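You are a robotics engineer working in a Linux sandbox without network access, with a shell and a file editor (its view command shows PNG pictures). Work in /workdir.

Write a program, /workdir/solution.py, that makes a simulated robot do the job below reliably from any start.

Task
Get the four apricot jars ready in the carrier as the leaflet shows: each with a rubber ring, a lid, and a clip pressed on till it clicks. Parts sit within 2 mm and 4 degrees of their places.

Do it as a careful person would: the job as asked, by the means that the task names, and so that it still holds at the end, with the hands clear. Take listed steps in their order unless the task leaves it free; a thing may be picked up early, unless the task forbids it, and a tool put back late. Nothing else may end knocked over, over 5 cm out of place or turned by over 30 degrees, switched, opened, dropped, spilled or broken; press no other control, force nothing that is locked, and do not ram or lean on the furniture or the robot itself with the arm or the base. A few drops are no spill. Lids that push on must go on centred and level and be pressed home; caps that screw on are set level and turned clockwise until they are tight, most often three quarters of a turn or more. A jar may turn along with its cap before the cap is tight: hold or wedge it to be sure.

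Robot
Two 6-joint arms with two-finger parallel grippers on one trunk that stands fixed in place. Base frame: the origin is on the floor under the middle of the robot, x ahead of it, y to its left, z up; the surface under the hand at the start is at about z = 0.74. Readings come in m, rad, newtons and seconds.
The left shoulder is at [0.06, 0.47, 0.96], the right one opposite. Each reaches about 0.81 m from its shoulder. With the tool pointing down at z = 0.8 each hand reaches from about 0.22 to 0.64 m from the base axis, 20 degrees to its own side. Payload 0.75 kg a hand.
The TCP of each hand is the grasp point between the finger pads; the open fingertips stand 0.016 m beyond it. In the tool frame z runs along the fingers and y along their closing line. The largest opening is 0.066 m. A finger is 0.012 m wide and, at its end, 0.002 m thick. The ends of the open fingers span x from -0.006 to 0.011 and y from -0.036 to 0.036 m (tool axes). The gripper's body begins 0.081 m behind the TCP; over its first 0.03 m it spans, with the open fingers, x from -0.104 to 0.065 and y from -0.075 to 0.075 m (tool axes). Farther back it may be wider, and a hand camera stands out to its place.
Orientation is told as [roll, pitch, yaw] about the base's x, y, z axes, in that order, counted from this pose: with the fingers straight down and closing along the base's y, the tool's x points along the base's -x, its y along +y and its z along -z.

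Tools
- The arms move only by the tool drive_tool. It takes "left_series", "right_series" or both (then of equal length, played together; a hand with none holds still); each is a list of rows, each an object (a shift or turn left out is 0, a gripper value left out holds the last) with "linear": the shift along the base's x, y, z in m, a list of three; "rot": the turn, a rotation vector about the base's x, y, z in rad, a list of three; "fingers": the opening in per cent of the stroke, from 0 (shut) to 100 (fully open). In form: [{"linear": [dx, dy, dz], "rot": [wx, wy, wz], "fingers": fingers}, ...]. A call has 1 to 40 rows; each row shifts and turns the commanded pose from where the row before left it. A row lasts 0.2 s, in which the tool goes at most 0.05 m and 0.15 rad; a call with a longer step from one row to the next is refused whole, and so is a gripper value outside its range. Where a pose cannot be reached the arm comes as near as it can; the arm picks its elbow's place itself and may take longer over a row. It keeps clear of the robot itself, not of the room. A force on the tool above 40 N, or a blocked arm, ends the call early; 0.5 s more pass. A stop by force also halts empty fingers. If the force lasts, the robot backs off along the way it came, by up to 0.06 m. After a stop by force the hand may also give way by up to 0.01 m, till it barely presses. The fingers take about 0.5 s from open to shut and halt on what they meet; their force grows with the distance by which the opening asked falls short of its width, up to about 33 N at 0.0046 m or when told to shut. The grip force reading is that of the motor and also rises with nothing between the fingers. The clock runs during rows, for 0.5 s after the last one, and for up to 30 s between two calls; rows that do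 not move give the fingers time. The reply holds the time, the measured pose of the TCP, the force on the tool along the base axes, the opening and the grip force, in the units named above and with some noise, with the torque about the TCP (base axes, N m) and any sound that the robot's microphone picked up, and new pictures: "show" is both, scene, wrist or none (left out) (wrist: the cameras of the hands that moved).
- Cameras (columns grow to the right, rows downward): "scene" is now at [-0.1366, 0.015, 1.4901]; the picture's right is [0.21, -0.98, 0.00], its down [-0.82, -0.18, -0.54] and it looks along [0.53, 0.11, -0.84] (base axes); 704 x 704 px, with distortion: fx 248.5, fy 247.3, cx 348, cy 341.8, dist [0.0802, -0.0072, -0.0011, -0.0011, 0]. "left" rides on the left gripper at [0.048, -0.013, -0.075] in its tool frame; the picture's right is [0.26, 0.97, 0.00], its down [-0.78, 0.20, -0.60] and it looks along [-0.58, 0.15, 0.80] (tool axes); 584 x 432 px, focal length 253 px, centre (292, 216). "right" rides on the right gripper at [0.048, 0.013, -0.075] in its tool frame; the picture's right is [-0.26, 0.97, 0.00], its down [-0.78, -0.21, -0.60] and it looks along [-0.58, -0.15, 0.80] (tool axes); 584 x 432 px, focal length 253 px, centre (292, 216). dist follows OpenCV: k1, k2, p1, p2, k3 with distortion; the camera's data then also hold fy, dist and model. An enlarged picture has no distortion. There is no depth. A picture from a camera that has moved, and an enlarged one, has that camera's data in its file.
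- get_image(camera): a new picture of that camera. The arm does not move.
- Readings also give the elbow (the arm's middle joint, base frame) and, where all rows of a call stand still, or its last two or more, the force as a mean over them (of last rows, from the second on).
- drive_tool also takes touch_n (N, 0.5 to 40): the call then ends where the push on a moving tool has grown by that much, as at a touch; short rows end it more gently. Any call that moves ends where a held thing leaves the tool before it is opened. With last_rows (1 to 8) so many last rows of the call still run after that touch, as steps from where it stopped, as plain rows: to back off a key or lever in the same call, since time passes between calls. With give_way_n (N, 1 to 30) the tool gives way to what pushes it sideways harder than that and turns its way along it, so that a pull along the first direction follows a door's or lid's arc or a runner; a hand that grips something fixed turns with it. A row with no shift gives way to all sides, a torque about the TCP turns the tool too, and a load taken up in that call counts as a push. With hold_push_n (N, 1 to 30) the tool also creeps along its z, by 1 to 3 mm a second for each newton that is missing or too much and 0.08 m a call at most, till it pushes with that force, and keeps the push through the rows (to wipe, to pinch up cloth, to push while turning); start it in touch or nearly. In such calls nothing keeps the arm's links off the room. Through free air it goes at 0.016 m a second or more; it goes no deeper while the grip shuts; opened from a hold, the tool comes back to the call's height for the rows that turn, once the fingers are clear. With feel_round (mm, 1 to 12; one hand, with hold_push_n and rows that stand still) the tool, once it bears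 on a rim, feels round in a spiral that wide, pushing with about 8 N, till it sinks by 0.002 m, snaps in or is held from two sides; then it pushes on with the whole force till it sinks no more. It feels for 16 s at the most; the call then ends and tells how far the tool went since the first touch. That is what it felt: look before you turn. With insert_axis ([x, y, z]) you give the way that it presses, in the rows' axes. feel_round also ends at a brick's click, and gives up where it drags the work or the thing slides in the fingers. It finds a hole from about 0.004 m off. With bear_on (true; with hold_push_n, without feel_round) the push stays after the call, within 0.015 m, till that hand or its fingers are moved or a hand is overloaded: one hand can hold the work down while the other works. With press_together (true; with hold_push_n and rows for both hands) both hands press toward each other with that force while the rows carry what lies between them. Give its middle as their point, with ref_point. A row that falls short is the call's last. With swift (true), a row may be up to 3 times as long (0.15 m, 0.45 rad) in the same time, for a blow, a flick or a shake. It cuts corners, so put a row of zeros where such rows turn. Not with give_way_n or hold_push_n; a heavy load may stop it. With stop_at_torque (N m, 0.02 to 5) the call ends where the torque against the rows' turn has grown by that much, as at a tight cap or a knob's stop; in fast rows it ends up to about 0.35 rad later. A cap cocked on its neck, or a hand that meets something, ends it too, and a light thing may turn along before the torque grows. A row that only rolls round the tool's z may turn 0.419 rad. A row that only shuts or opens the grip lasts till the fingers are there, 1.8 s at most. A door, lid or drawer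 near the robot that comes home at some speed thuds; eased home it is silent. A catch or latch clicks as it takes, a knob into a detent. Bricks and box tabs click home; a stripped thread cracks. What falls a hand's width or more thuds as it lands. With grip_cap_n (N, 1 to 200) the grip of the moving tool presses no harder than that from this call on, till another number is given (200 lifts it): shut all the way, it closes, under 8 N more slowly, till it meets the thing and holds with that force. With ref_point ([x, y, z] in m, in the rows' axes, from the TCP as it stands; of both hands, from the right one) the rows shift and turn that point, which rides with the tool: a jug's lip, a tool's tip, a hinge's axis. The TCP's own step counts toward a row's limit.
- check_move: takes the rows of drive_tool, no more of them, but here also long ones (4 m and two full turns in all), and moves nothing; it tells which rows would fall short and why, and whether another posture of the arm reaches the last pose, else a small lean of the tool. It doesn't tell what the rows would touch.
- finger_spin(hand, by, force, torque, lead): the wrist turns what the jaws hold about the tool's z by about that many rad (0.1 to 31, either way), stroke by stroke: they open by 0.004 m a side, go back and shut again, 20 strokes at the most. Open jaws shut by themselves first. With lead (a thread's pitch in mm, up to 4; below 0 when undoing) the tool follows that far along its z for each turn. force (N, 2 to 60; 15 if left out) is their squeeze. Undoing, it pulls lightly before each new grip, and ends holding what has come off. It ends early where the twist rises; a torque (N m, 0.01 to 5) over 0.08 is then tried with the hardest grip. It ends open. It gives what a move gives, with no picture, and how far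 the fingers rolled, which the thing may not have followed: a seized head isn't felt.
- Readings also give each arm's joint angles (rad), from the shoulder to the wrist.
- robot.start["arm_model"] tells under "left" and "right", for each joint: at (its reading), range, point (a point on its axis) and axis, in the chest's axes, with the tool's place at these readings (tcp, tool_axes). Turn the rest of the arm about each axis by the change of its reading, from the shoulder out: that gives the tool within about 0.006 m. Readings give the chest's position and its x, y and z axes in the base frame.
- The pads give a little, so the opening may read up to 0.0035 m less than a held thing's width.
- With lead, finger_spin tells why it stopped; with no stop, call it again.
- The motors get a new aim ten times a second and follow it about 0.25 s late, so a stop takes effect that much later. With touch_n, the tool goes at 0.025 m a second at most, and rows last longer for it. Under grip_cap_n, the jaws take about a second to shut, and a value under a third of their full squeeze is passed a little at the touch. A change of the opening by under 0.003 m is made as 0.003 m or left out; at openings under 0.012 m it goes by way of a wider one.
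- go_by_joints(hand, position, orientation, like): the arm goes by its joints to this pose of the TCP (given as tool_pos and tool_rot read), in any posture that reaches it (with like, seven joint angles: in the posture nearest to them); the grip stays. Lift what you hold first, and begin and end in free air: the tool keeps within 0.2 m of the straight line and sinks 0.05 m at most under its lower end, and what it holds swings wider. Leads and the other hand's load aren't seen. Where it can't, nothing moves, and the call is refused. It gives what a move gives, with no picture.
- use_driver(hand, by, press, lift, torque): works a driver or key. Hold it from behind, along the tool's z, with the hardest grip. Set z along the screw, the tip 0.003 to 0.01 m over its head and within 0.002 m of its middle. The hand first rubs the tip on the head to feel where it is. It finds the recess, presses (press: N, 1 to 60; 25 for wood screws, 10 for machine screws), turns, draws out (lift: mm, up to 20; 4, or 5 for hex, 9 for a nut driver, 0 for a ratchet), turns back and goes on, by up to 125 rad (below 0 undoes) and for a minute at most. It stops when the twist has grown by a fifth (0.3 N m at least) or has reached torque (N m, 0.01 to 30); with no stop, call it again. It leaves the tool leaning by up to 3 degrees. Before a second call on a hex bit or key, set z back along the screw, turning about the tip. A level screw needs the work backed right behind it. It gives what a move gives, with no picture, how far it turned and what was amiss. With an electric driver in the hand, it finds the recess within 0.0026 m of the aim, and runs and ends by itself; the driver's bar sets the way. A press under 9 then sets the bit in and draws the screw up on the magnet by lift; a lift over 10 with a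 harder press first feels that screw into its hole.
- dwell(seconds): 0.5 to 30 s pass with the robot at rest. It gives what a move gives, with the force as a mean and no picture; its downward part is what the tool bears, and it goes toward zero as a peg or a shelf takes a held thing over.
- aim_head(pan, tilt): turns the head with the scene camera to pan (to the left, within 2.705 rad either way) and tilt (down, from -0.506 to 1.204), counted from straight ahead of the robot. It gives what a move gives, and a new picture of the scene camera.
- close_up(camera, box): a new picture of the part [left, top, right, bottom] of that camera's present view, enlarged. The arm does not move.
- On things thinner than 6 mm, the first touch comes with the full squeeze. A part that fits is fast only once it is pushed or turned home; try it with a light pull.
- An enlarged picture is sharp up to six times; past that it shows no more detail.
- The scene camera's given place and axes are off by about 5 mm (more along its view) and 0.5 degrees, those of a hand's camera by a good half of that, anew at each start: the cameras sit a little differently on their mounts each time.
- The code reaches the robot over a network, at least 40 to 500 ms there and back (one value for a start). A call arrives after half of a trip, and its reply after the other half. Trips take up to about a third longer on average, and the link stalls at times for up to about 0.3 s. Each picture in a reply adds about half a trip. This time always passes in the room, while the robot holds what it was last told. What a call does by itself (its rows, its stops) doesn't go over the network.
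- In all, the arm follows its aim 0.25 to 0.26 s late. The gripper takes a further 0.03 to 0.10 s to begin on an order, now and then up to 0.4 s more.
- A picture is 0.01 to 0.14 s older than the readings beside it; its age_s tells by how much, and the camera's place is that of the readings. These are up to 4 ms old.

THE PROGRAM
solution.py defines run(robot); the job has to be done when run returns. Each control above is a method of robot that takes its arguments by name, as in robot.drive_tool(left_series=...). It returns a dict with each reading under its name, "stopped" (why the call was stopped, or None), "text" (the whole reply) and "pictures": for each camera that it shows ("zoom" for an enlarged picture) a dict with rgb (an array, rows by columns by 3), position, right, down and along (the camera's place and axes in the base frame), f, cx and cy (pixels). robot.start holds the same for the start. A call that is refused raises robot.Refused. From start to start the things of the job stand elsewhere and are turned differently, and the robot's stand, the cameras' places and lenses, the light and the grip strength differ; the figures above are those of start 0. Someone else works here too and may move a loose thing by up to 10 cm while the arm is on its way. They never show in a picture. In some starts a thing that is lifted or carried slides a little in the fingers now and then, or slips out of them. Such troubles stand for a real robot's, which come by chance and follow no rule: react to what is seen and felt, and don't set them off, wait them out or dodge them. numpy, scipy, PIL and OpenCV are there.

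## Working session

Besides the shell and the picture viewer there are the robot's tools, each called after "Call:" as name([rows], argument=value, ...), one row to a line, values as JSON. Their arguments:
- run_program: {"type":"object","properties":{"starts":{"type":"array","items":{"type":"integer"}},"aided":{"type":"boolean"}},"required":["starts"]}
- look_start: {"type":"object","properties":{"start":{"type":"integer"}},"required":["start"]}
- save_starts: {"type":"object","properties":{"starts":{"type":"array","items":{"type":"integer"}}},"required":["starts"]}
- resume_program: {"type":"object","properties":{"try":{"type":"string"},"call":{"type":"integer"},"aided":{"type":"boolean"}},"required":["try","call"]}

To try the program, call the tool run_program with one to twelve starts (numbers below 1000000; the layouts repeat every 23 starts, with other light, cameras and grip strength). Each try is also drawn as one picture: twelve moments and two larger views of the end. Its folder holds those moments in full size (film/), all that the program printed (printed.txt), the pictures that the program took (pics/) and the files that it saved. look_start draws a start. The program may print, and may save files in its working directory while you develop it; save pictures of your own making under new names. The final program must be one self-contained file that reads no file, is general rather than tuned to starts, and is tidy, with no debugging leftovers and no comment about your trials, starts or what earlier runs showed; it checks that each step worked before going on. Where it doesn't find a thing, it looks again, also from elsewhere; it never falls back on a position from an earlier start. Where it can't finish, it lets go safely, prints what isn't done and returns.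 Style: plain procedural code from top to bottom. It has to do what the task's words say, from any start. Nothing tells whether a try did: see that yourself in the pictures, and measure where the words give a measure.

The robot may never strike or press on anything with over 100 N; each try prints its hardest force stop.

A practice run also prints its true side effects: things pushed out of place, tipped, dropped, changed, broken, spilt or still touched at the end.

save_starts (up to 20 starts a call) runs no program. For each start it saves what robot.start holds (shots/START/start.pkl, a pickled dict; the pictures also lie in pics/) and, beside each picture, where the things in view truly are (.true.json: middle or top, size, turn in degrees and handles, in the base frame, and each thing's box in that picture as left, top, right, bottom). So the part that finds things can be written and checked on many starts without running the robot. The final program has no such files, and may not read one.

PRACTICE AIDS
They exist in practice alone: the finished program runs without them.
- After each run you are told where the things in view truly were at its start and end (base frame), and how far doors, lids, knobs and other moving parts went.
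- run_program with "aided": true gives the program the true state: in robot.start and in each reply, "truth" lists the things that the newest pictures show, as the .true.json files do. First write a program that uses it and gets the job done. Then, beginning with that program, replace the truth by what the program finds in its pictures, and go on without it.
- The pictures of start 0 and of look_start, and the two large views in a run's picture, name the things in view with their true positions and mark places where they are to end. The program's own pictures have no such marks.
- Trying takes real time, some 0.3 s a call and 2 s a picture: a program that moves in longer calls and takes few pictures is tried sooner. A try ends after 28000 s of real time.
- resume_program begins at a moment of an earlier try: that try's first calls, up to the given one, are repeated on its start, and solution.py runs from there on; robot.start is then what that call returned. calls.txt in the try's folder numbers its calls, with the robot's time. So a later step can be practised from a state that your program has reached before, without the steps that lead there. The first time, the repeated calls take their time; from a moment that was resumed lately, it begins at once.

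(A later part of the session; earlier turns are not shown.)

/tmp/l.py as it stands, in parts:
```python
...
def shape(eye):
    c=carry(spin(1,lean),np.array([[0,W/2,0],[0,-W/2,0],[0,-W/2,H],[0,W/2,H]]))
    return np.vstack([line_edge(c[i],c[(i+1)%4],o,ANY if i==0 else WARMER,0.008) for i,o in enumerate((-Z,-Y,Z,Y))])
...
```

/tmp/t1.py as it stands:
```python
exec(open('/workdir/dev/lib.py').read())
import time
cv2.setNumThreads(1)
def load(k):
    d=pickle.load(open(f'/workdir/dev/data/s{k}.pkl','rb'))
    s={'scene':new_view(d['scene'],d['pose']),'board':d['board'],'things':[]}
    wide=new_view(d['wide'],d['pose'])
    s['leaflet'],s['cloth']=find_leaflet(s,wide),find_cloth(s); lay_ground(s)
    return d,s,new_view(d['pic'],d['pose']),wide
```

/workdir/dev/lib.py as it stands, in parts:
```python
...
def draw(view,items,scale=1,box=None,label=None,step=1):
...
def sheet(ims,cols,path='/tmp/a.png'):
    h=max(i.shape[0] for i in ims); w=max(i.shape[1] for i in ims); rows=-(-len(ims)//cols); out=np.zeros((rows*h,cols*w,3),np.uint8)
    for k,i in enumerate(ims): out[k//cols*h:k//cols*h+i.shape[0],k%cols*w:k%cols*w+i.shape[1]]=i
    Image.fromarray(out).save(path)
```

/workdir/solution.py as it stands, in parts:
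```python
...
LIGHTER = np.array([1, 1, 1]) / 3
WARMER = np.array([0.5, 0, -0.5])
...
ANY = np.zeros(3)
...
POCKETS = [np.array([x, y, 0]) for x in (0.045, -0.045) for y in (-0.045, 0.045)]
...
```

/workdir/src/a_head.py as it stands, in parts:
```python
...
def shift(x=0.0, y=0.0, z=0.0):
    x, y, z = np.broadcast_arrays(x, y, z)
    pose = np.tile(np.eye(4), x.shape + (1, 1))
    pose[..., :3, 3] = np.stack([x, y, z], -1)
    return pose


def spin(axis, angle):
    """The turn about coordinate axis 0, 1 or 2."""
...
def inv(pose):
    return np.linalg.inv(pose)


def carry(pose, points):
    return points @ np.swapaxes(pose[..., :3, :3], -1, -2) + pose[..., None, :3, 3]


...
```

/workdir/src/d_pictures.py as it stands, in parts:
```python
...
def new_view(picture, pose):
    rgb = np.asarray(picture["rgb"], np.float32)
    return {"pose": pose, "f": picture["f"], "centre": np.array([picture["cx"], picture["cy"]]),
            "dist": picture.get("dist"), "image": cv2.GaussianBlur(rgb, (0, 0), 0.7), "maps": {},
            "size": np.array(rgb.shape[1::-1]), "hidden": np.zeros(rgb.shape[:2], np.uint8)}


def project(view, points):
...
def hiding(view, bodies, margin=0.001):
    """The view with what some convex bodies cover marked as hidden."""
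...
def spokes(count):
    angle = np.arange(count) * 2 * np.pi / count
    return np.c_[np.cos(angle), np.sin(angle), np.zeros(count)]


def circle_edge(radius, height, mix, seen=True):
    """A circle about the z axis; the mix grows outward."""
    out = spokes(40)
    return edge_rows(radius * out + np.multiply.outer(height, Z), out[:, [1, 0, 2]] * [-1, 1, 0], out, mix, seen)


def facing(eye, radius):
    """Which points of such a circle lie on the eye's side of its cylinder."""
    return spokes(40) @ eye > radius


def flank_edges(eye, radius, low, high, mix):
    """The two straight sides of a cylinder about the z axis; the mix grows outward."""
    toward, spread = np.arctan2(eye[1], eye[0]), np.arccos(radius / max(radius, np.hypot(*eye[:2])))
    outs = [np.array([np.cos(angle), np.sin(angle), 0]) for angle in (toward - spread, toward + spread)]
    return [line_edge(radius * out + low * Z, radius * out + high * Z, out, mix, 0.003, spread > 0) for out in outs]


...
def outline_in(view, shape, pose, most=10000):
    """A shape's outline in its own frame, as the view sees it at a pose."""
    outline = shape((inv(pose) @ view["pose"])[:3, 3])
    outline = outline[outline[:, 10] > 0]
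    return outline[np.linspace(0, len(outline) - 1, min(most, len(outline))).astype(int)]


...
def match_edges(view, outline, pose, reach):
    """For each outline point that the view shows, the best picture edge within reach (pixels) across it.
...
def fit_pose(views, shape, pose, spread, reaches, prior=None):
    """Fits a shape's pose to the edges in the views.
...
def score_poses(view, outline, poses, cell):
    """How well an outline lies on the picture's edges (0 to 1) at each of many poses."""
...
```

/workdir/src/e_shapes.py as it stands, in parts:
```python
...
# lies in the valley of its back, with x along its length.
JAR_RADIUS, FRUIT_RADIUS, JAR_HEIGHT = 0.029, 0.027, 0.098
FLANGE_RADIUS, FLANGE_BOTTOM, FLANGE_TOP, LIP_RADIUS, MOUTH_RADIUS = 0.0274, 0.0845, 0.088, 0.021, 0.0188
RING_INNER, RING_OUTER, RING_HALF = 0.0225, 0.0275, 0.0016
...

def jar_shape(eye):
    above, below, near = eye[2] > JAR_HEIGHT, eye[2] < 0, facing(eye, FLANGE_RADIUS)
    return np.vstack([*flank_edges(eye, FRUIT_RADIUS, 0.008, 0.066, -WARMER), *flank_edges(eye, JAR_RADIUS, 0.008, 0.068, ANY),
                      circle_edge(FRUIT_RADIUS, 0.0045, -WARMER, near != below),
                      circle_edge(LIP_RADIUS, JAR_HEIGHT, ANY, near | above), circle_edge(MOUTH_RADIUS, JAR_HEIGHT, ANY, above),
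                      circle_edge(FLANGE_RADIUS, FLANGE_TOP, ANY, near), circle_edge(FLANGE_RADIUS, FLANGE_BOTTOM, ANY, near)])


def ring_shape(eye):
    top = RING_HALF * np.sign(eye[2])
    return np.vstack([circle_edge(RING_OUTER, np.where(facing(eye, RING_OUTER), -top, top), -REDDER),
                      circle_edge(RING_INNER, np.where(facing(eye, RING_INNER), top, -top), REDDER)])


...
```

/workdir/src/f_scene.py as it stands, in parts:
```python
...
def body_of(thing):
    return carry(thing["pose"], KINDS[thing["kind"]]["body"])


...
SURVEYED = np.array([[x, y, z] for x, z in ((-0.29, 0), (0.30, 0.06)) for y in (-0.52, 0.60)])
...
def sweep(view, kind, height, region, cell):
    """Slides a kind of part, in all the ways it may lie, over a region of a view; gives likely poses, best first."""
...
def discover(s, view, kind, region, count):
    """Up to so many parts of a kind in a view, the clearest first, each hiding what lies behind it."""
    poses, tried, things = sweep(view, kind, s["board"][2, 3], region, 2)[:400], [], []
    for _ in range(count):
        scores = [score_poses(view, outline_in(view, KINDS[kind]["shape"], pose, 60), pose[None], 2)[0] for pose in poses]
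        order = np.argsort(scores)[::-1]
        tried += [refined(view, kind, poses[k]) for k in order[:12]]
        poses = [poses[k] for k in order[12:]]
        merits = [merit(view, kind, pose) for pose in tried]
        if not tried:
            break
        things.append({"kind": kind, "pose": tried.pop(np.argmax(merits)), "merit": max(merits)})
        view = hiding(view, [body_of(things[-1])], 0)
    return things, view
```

View /tmp/a.png

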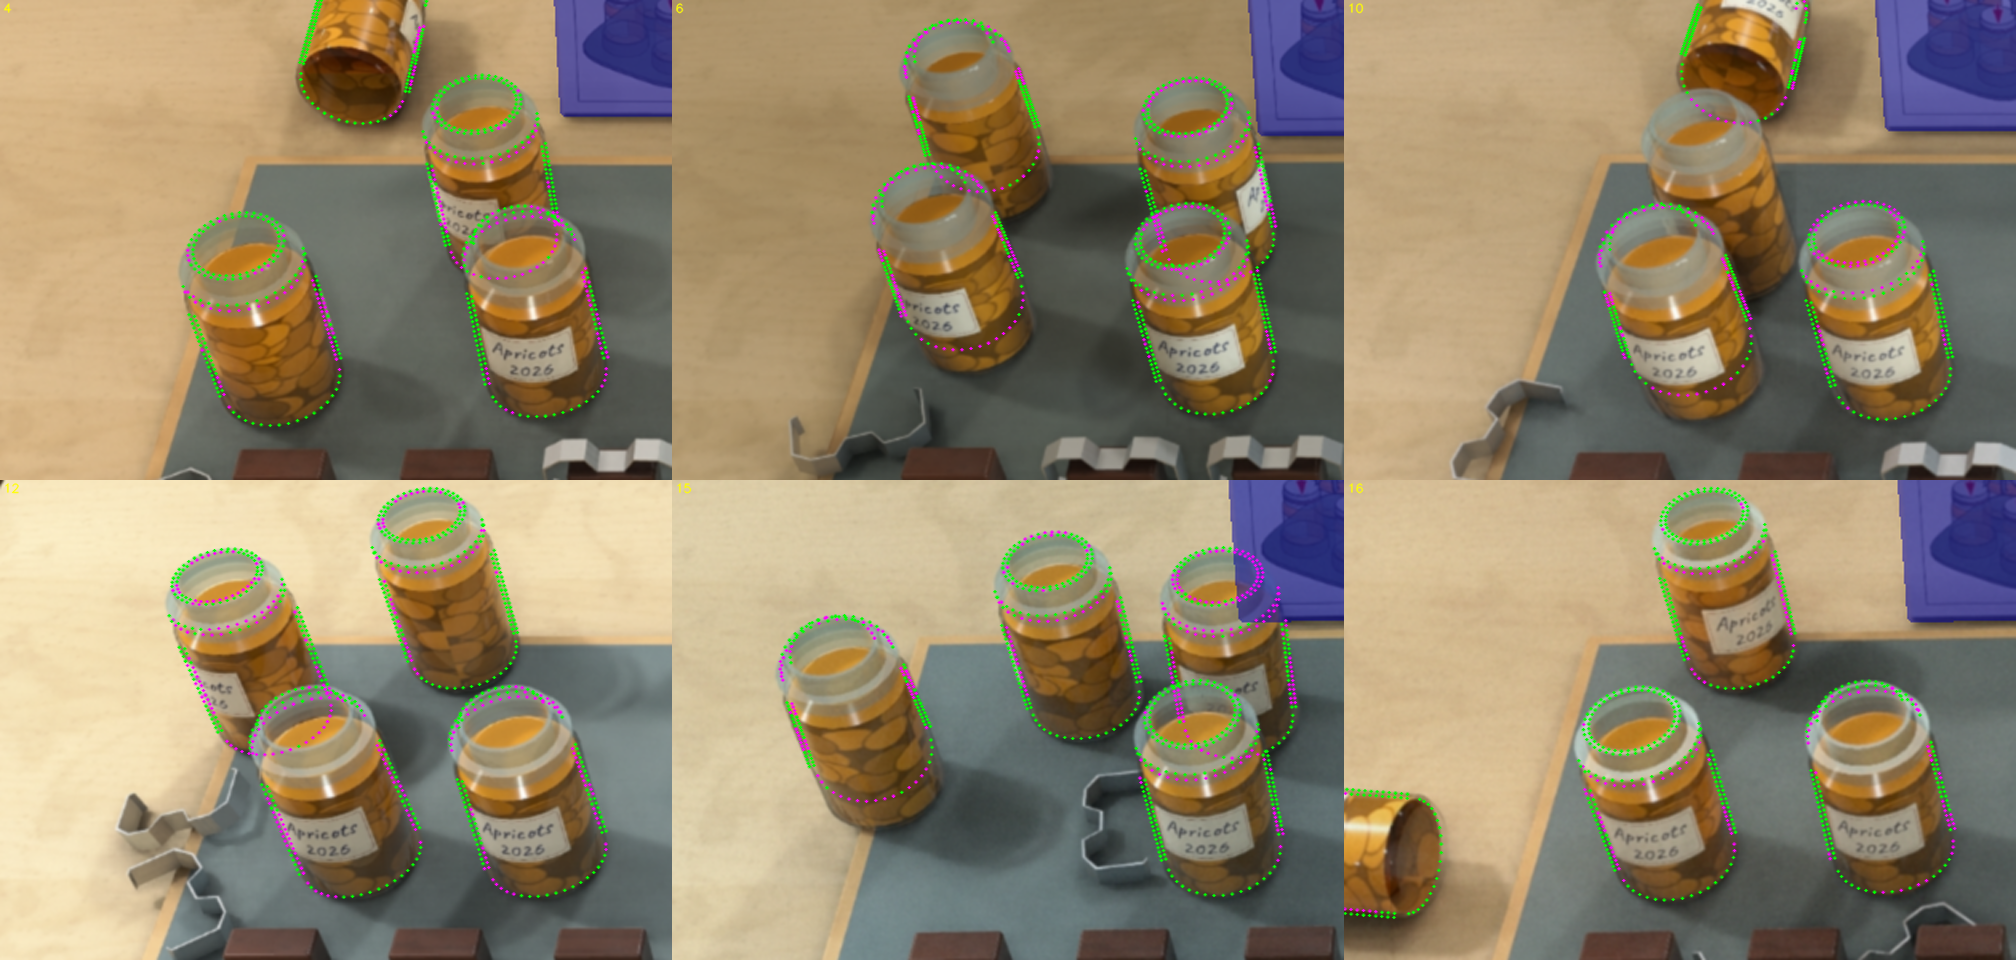

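```bash
cd /workdir; cat > /tmp/t5.py <<'E'
exec(open('/tmp/t1.py').read())
def jars(d):
    out=[]
    for t in d['truth']:
        if 'apricot' in t['name']:
            c=carry(d['board'],np.array(t['centre'])-[0.54,d['cy'],0.749])[0]
            if t['tilt']<3: out.append(shift(*c)@shift(0,0,-0.049))
            else:
                ys=[np.radians(t['yaw'])+a for a in (np.pi/2,-np.pi/2)]
                y=max(ys,key=lambda a:np.cos(a)+np.sin(a))
                out.append(shift(*c)@spin(2,y)@spin(1,np.pi/2)@shift(0,0,-0.049))
    return out
E
cat > /tmp/t6.py <<'E'
exec(open('/tmp/t5.py').read())
ims=[]
for k,i in ((16,None),(12,None),(4,'L'),(0,'L')):
    d,s,v,wide=load(k)
    J=[p for p in jars(d) if (abs(p[2,2])<0.5)==(i=='L')]; p=min(J,key=lambda p:p[0,3])
    c=project(v,carry(p,0.049*Z))[0]
    for it in ([],[(jar_shape,p)]): ims.append(draw(v,it,3,np.r_[c-[80,85],c+[80,85]],k))
sheet(ims,4)
E
python3 /tmp/t6.py
```

```text
(no output)
```

View /tmp/a.png

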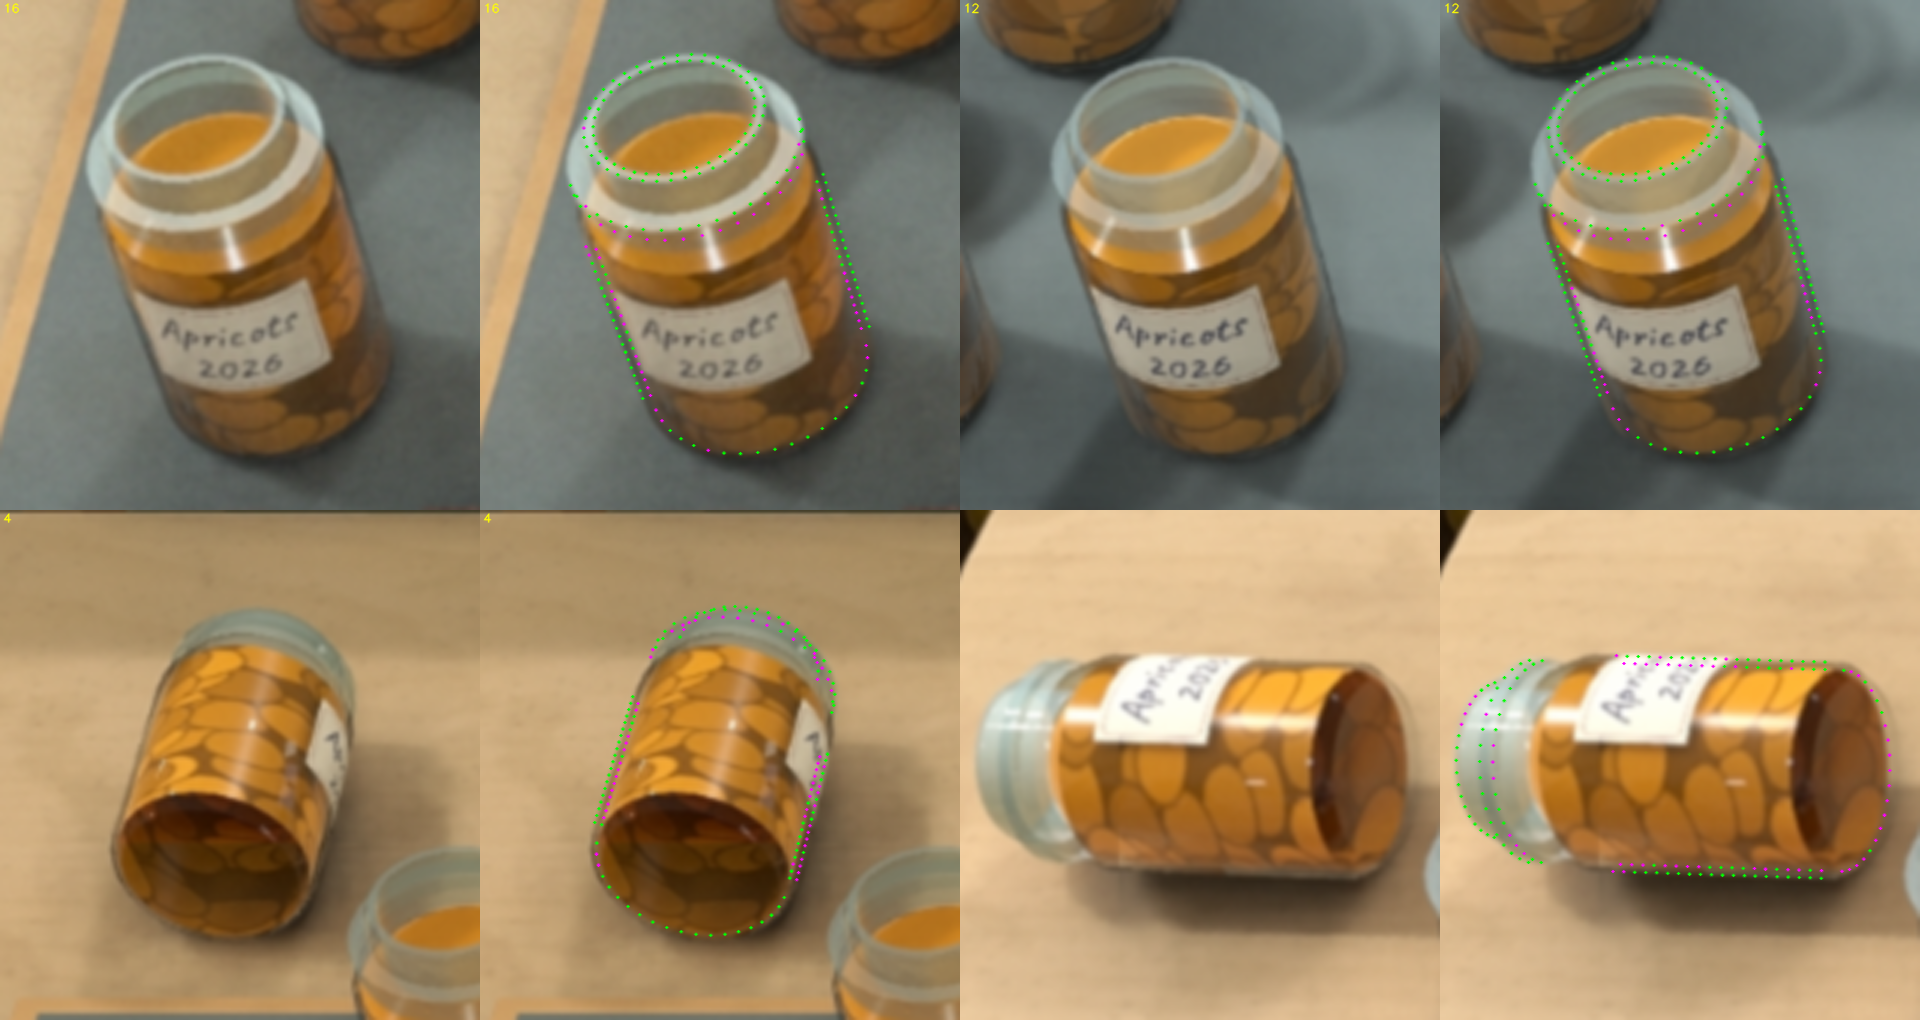

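```bash
cd /workdir; cat > /tmp/t6.py <<'E'
exec(open('/tmp/t5.py').read())
D=[]
for k in range(0,23):
    if k==19: continue
    d=pickle.load(open(f'/workdir/dev/data/s{k}.pkl','rb')); v=new_view(d['pic'],d['pose'])
    for p in jars(d):
        c=project(v,carry(p,0.049*Z))[0].astype(int); 
        w=dict(v,image=v['image'][max(0,c[1]-90):c[1]+90,c[0]-90:c[0]+90].copy(),centre=v['centre']-[c[0]-90,max(0,c[1]-90)],maps={}); w['size']=np.array(w['image'].shape[1::-1]); w['hidden']=np.zeros(w['image'].shape[:2],np.uint8)
        p2,_,sh,_=fit_pose([w],jar_shape,p,[0.001]*3+[0.003 if p[2,2]>0.5 else 0.03]*3,(2,1.5,1.5))
        if sh>0.55: D.append((w,p2))
print(len(D))
def stat(f,sel):
    o=[];n=0
    for w,p in D:
        if not sel(p): continue
        e=outline_in(w,f,p); 
        if not len(e): continue
        i,_,off,sh=match_edges(w,e,p,1.0); o.append(((np.abs(off)<0.6).sum()/len(e),score_poses(w,e,p[None],1)[0],np.median(off) if len(off) else 0))
    return '%d/%d/%.1f'%tuple(np.mean(o,0)*[100,100,1])
st=lambda p:p[2,2]>0.5; ly=lambda p:p[2,2]<0.5
for r in (0.026,0.0265,0.027):
  for name,sel,seen in (('stand near',st,lambda e:facing(e,r)),('stand far',st,lambda e:~facing(e,r)),('lying near',ly,lambda e:facing(e,r))):
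    print(r,name,[(h,stat(lambda e:circle_edge(r,h/1000,-WARMER,seen(e)),sel)) for h in (70,71,72,73,74,75)])
  print(r,'foot',[(h,stat(lambda e:circle_edge(r,h/1000,LIGHTER,facing(e,r)),ly)) for h in (1,2,3,4,5,6)])
for name,sel in (('st',st),('ly',ly)):
    print(name,'fruit flank',stat(lambda e:np.vstack(flank_edges(e,FRUIT_RADIUS,0.008,0.066,-WARMER)),sel),'glass',stat(lambda e:np.vstack(flank_edges(e,JAR_RADIUS,0.008,0.066,ANY)),sel),
      'foot',stat(lambda e:circle_edge(FRUIT_RADIUS,0.0045,-WARMER,facing(e,0.027)!=(e[2]<0)),sel),'lip',stat(lambda e:circle_edge(LIP_RADIUS,JAR_HEIGHT,ANY,facing(e,0.021)|(e[2]>0.1)),sel),
      'fl top',stat(lambda e:circle_edge(FLANGE_RADIUS,FLANGE_TOP,ANY,facing(e,0.027)),sel),'far',stat(lambda e:circle_edge(FLANGE_RADIUS,FLANGE_TOP,ANY,~facing(e,0.027)),sel),'fl bot',stat(lambda e:circle_edge(FLANGE_RADIUS,FLANGE_BOTTOM,ANY,facing(e,0.027)),sel),
      'lip foot',stat(lambda e:circle_edge(LIP_RADIUS,FLANGE_TOP,ANY,facing(e,0.021)),sel))
E
python3 /tmp/t6.py
```

```text
88
0.026 stand near [(70, '24/36/-0.6'), (71, '3/27/0.2'), (72, '20/23/0.7'), (73, '56/24/-0.1'), (74, '5/10/-1.0'), (75, '0/0/-0.5')]
0.026 stand far [(70, '3/33/-0.6'), (71, '9/44/-0.7'), (72, '23/56/-0.6'), (73, '53/64/-0.1'), (74, '37/67/0.3'), (75, '15/58/0.7')]
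0.026 lying near [(70, '8/34/-0.3'), (71, '5/60/-0.6'), (72, '22/77/-0.8'), (73, '66/82/0.0'), (74, '42/83/0.3'), (75, '25/69/0.5')]
0.026 foot [(1, '18/12/0.0'), (2, '16/17/-0.3'), (3, '7/44/0.1'), (4, '20/78/0.7'), (5, '58/88/0.0'), (6, '42/73/-0.3')]
0.0265 stand near [(70, '56/44/-0.2'), (71, '7/34/-0.9'), (72, '4/28/0.9'), (73, '49/31/0.3'), (74, '40/25/-0.5'), (75, '4/9/-0.9')]
0.0265 stand far [(70, '6/46/-0.8'), (71, '18/55/-0.8'), (72, '50/60/-0.4'), (73, '50/64/0.3'), (74, '15/63/0.7'), (75, '2/42/0.9')]
0.0265 lying near [(70, '11/46/-0.2'), (71, '12/71/-0.9'), (72, '73/81/-0.3'), (73, '49/83/0.5'), (74, '26/80/0.4'), (75, '12/63/0.6')]
0.0265 foot [(1, '18/16/-0.1'), (2, '12/30/-0.0'), (3, '8/59/0.5'), (4, '44/84/0.4'), (5, '64/84/-0.3'), (6, '26/65/-0.6')]
0.027 stand near [(70, '57/46/0.3'), (71, '52/43/-0.4'), (72, '13/34/-0.8'), (73, '15/32/0.8'), (74, '60/35/-0.0'), (75, '23/22/-0.8')]
0.027 stand far [(70, '20/57/-0.7'), (71, '43/63/-0.5'), (72, '72/65/0.1'), (73, '23/64/0.7'), (74, '6/53/0.8'), (75, '4/22/-0.1')]
0.027 lying near [(70, '14/58/-0.4'), (71, '36/76/-0.6'), (72, '72/84/0.2'), (73, '16/86/0.8'), (74, '18/71/0.3'), (75, '5/57/0.6')]
0.027 foot [(1, '16/23/-0.1'), (2, '12/40/0.0'), (3, '18/68/0.6'), (4, '78/83/0.1'), (5, '45/78/-0.6'), (6, '11/52/-0.7')]
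st fruit flank 38/70/0.3 glass 84/83/0.1 foot 67/83/0.1 lip 79/73/-0.0 fl top 86/80/0.0 far 76/79/-0.0 fl bot 22/31/0.1 lip foot 4/56/0.9
ly fruit flank 38/66/0.4 glass 88/91/0.0 foot 85/90/0.2 lip 69/84/-0.1 fl top 78/79/-0.1 far 33/20/0.0 fl bot 45/45/0.1 lip foot 25/33/0.3
```

```bash
cd /workdir; python3 - <<'E'
p='src/e_shapes.py'; t=open(p).read()
a=t.index("def jar_shape"); b=t.index("def ring_shape")
t=t[:a]+'''def jar_shape(eye):
    above, below, near = eye[2] > JAR_HEIGHT, eye[2] < 0, facing(eye, JAR_RADIUS)
    return np.vstack([*flank_edges(eye, FRUIT_RADIUS, 0.008, 0.066, -WARMER), *flank_edges(eye, JAR_RADIUS, 0.008, 0.068, ANY),
                      circle_edge(FRUIT_RADIUS, FRUIT_BOTTOM, -WARMER, near != below),
                      circle_edge(FRUIT_RADIUS, FRUIT_BOTTOM, LIGHTER, near & below),
                      circle_edge(FRUIT_RADIUS, FRUIT_TOP, -WARMER, near != (eye[2] > FRUIT_TOP)),
                      circle_edge(FLANGE_RADIUS, FLANGE_TOP, ANY, near | above),
                      circle_edge(LIP_RADIUS, JAR_HEIGHT, ANY, near | above), circle_edge(MOUTH_RADIUS, JAR_HEIGHT, ANY, above)])


'''+t[b:]
t=t.replace("JAR_RADIUS, FRUIT_RADIUS, JAR_HEIGHT = 0.029, 0.027, 0.098\nFLANGE_RADIUS, FLANGE_BOTTOM, FLANGE_TOP, LIP_RADIUS, MOUTH_RADIUS = 0.0274, 0.0845, 0.088, 0.021, 0.0188",
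"JAR_RADIUS, JAR_HEIGHT, FRUIT_RADIUS, FRUIT_BOTTOM, FRUIT_TOP = 0.029, 0.098, 0.027, 0.0042, 0.072\nFLANGE_RADIUS, FLANGE_TOP, LIP_RADIUS, MOUTH_RADIUS = 0.0274, 0.088, 0.021, 0.0188")
open(p,'w').write(t)
p='src/f_scene.py'; t=open(p).read()
t=t.replace('''    poses, tried, things = sweep(view, kind, s["board"][2, 3], region, 2)[:400], [], []
''','''    poses, tried, things = sweep(view, kind, s["board"][2, 3], region, 2), [], []
    places = np.reshape([(inv(s["board"]) @ pose)[:2, 3] for pose in poses], (-1, 2))
    poses = [pose for pose, place in zip(poses, places) if (place > SURVEYED[0, :2]).all() and (place < SURVEYED[-1, :2]).all()][:400]
''')
open(p,'w').write(t)
E
python3 /tmp/t3.py $(seq 0 11) > /tmp/o1 & python3 /tmp/t3.py $(seq 12 22) > /tmp/o2; wait; cat /tmp/o1 /tmp/o2
```

```text
0 jar 84 82 75 73 41(-89,-53) | lid 95 94 83 72 53(56,439) | clip 79 72(-179,-217) 72 70 59(-15,-111) 10s
1 jar 91 85 83 80 37(25,-297) | lid 96 94 92 87 52(-110,151) | clip 82 76 74 66(-113,-148) 61(-9,112) 9s
2 jar 82 80 71 68 43(-6,-426) | lid 95 95 91 77 51(34,439) | clip 79 79(-139,-165) 66 65 60(-4,-112) 9s
3 jar 88 86 84 75 41(12,-400) | lid 100 98 97 70~9 51(-82,164) | clip 85(-58,-165) 81 74 60(303,592) 59(-17,-110) 9s
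4 jar 84 83 80 73 38(-108,-184) | lid 96 91 88 87 49(-16,-470) | clip 81(-58,-165) 79 75 59(257,602) 58(-15,112) 9s
5 jar 82 79 76 74 39(15,-400) | lid 97 96 94 93 66(140,-47) | clip 84(-58,-165) 74 70 68~8 68(101,587) 9s
6 jar 80 72 70 63 42(-7,-420) | lid 96 94 93 82 53(9,-234) | clip 88 84 76(-193,50) 74 62(251,592) 9s
7 jar 81 79 78 74 40(-3,-152) | lid 97 94 94 92 58(-47,431) | clip 81 69(-86,-133) 66 60(265,585) 59(103,602) 9s
8 jar 88 81 80 79 42(-23,-153) | lid 97 97 96 96 53(198,586) | clip 74(-120,-165) 71 69 68 62(105,587) 9s
9 jar 81 80 77 72 53(5,-406) | lid 99 98 97 96 67(138,43) | clip 70 67 66 65(-133,-211) 61(114,565) 10s
10 jar 83 81 59~25 57 38(7,-398) | lid 94 94 74 61~11 55(139,168) | clip 79 76(-137,-159) 72 69 63(254,591) 9s
11 jar 81 80 78 70 40(3,-151) | lid 98 96 94 93 50(4,448) | clip 85 70 68(-107,-151) 59(-13,-110) 61(257,578) 9s
12 jar 87 85 79 76 49(-6,-408) | lid 96 96 95 72 50(3,-236) | clip 75 70(-208,-160) 70 68 59(-20,-111) 9s
13 jar 83 81 80 78 42(-108,-187) | lid 99 99 96 96 52(8,-234) | clip 83 71(-110,-141) 64 63 60(-9,-111) 10s
14 jar 87 86 77 64 40(39,-506) | lid 97 97 96 95 53(-111,152) | clip 81 73(-157,71) 72 67 58(-28,113) 9s
15 jar 84 84 81 63 41(1,-150) | lid 99 93 92 91 49(-102,-43) | clip 76(-89,-165) 76 64 60 60(-13,-109) 9s
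16 jar 86 86 80 80 42(-56,-146) | lid 96 94 91 89 52(-118,295) | clip 72 66 63(-170,-184) 58(259,601) 55(-101,178) 9s
17 jar 85 81 78 77 42(-54,-149) | lid 97 93 86 77 50(-136,289) | clip 82 73(-151,-150) 62 68 60(256,591) 10s
18 jar 73 69 62 58(9,237) 46(-35,-54) | lid 94 92 91 88 65(137,46) | clip 73 72 69(-186,-186) 65 59(258,597) 9s
19 jar 88 82 79 61 46(-7,-429) | lid 97 94 94 94 56(10,-235) | clip 74 70 68(-195,37) 88 63(63,-401) 7s
20 jar 89 83 83 66 38(238,585) | lid 97 89 81 76~10 52(-118,146) | clip 78(-58,-165) 77 68 59 56(-25,114) 9s
21 jar 83 78 77 72 40(237,584) | lid 95 94 94 92 51(-105,58) | clip 79 71 57(-129,-175) 56(-39,113) 54(157,-467) 9s
22 jar 81 73 71 71 41(-88,-56) | lid 99 99 97 94 50(-14,-476) | clip 84(-58,-165) 58~9 56 55(52,-397) 52(76,603) 9s
```

```bash
cd /workdir; cat > /tmp/t4.py <<'E'
exec(open('/tmp/t1.py').read())
ims=[]
for a in sys.argv[1:]:
    kind,k,x,y=a.split(','); k=int(k)
    d,s,v,wide=load(k)
    v=hiding(v,[carry(s['leaflet'],LEAFLET_CORNERS),s['cloth']*[1,1,0]+(s['board'][2,3]+TABLE)*Z,carry(s['board'],np.vstack([0.035*spokes(12)+p+h*Z for p in POCKETS for h in (0,POCKET_DEPTH)]))])
    if kind!='jar': v=hiding(v,[body_of(x) for x in discover(s,v,'jar',carry(s['board'],SURVEYED),4)[0]])
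    F,_=discover(s,v,kind,carry(s['board'],SURVEYED),4)
    c=project(v,carry(s['board'],np.array([float(x),float(y),0.0])/1000))[0]
    ims.append(draw(v,[(KINDS[kind]['shape'],x['pose']) for x in F],1.6,np.r_[c-[210,150],c+[210,150]],k))
sheet(ims,3)
E
python3 /tmp/t4.py jar,10,100,300 jar,18,80,300 lid,10,70,-260 clip,22,-90,240 clip,21,-40,260 clip,15,-110,280
```

```text
(no output)
```

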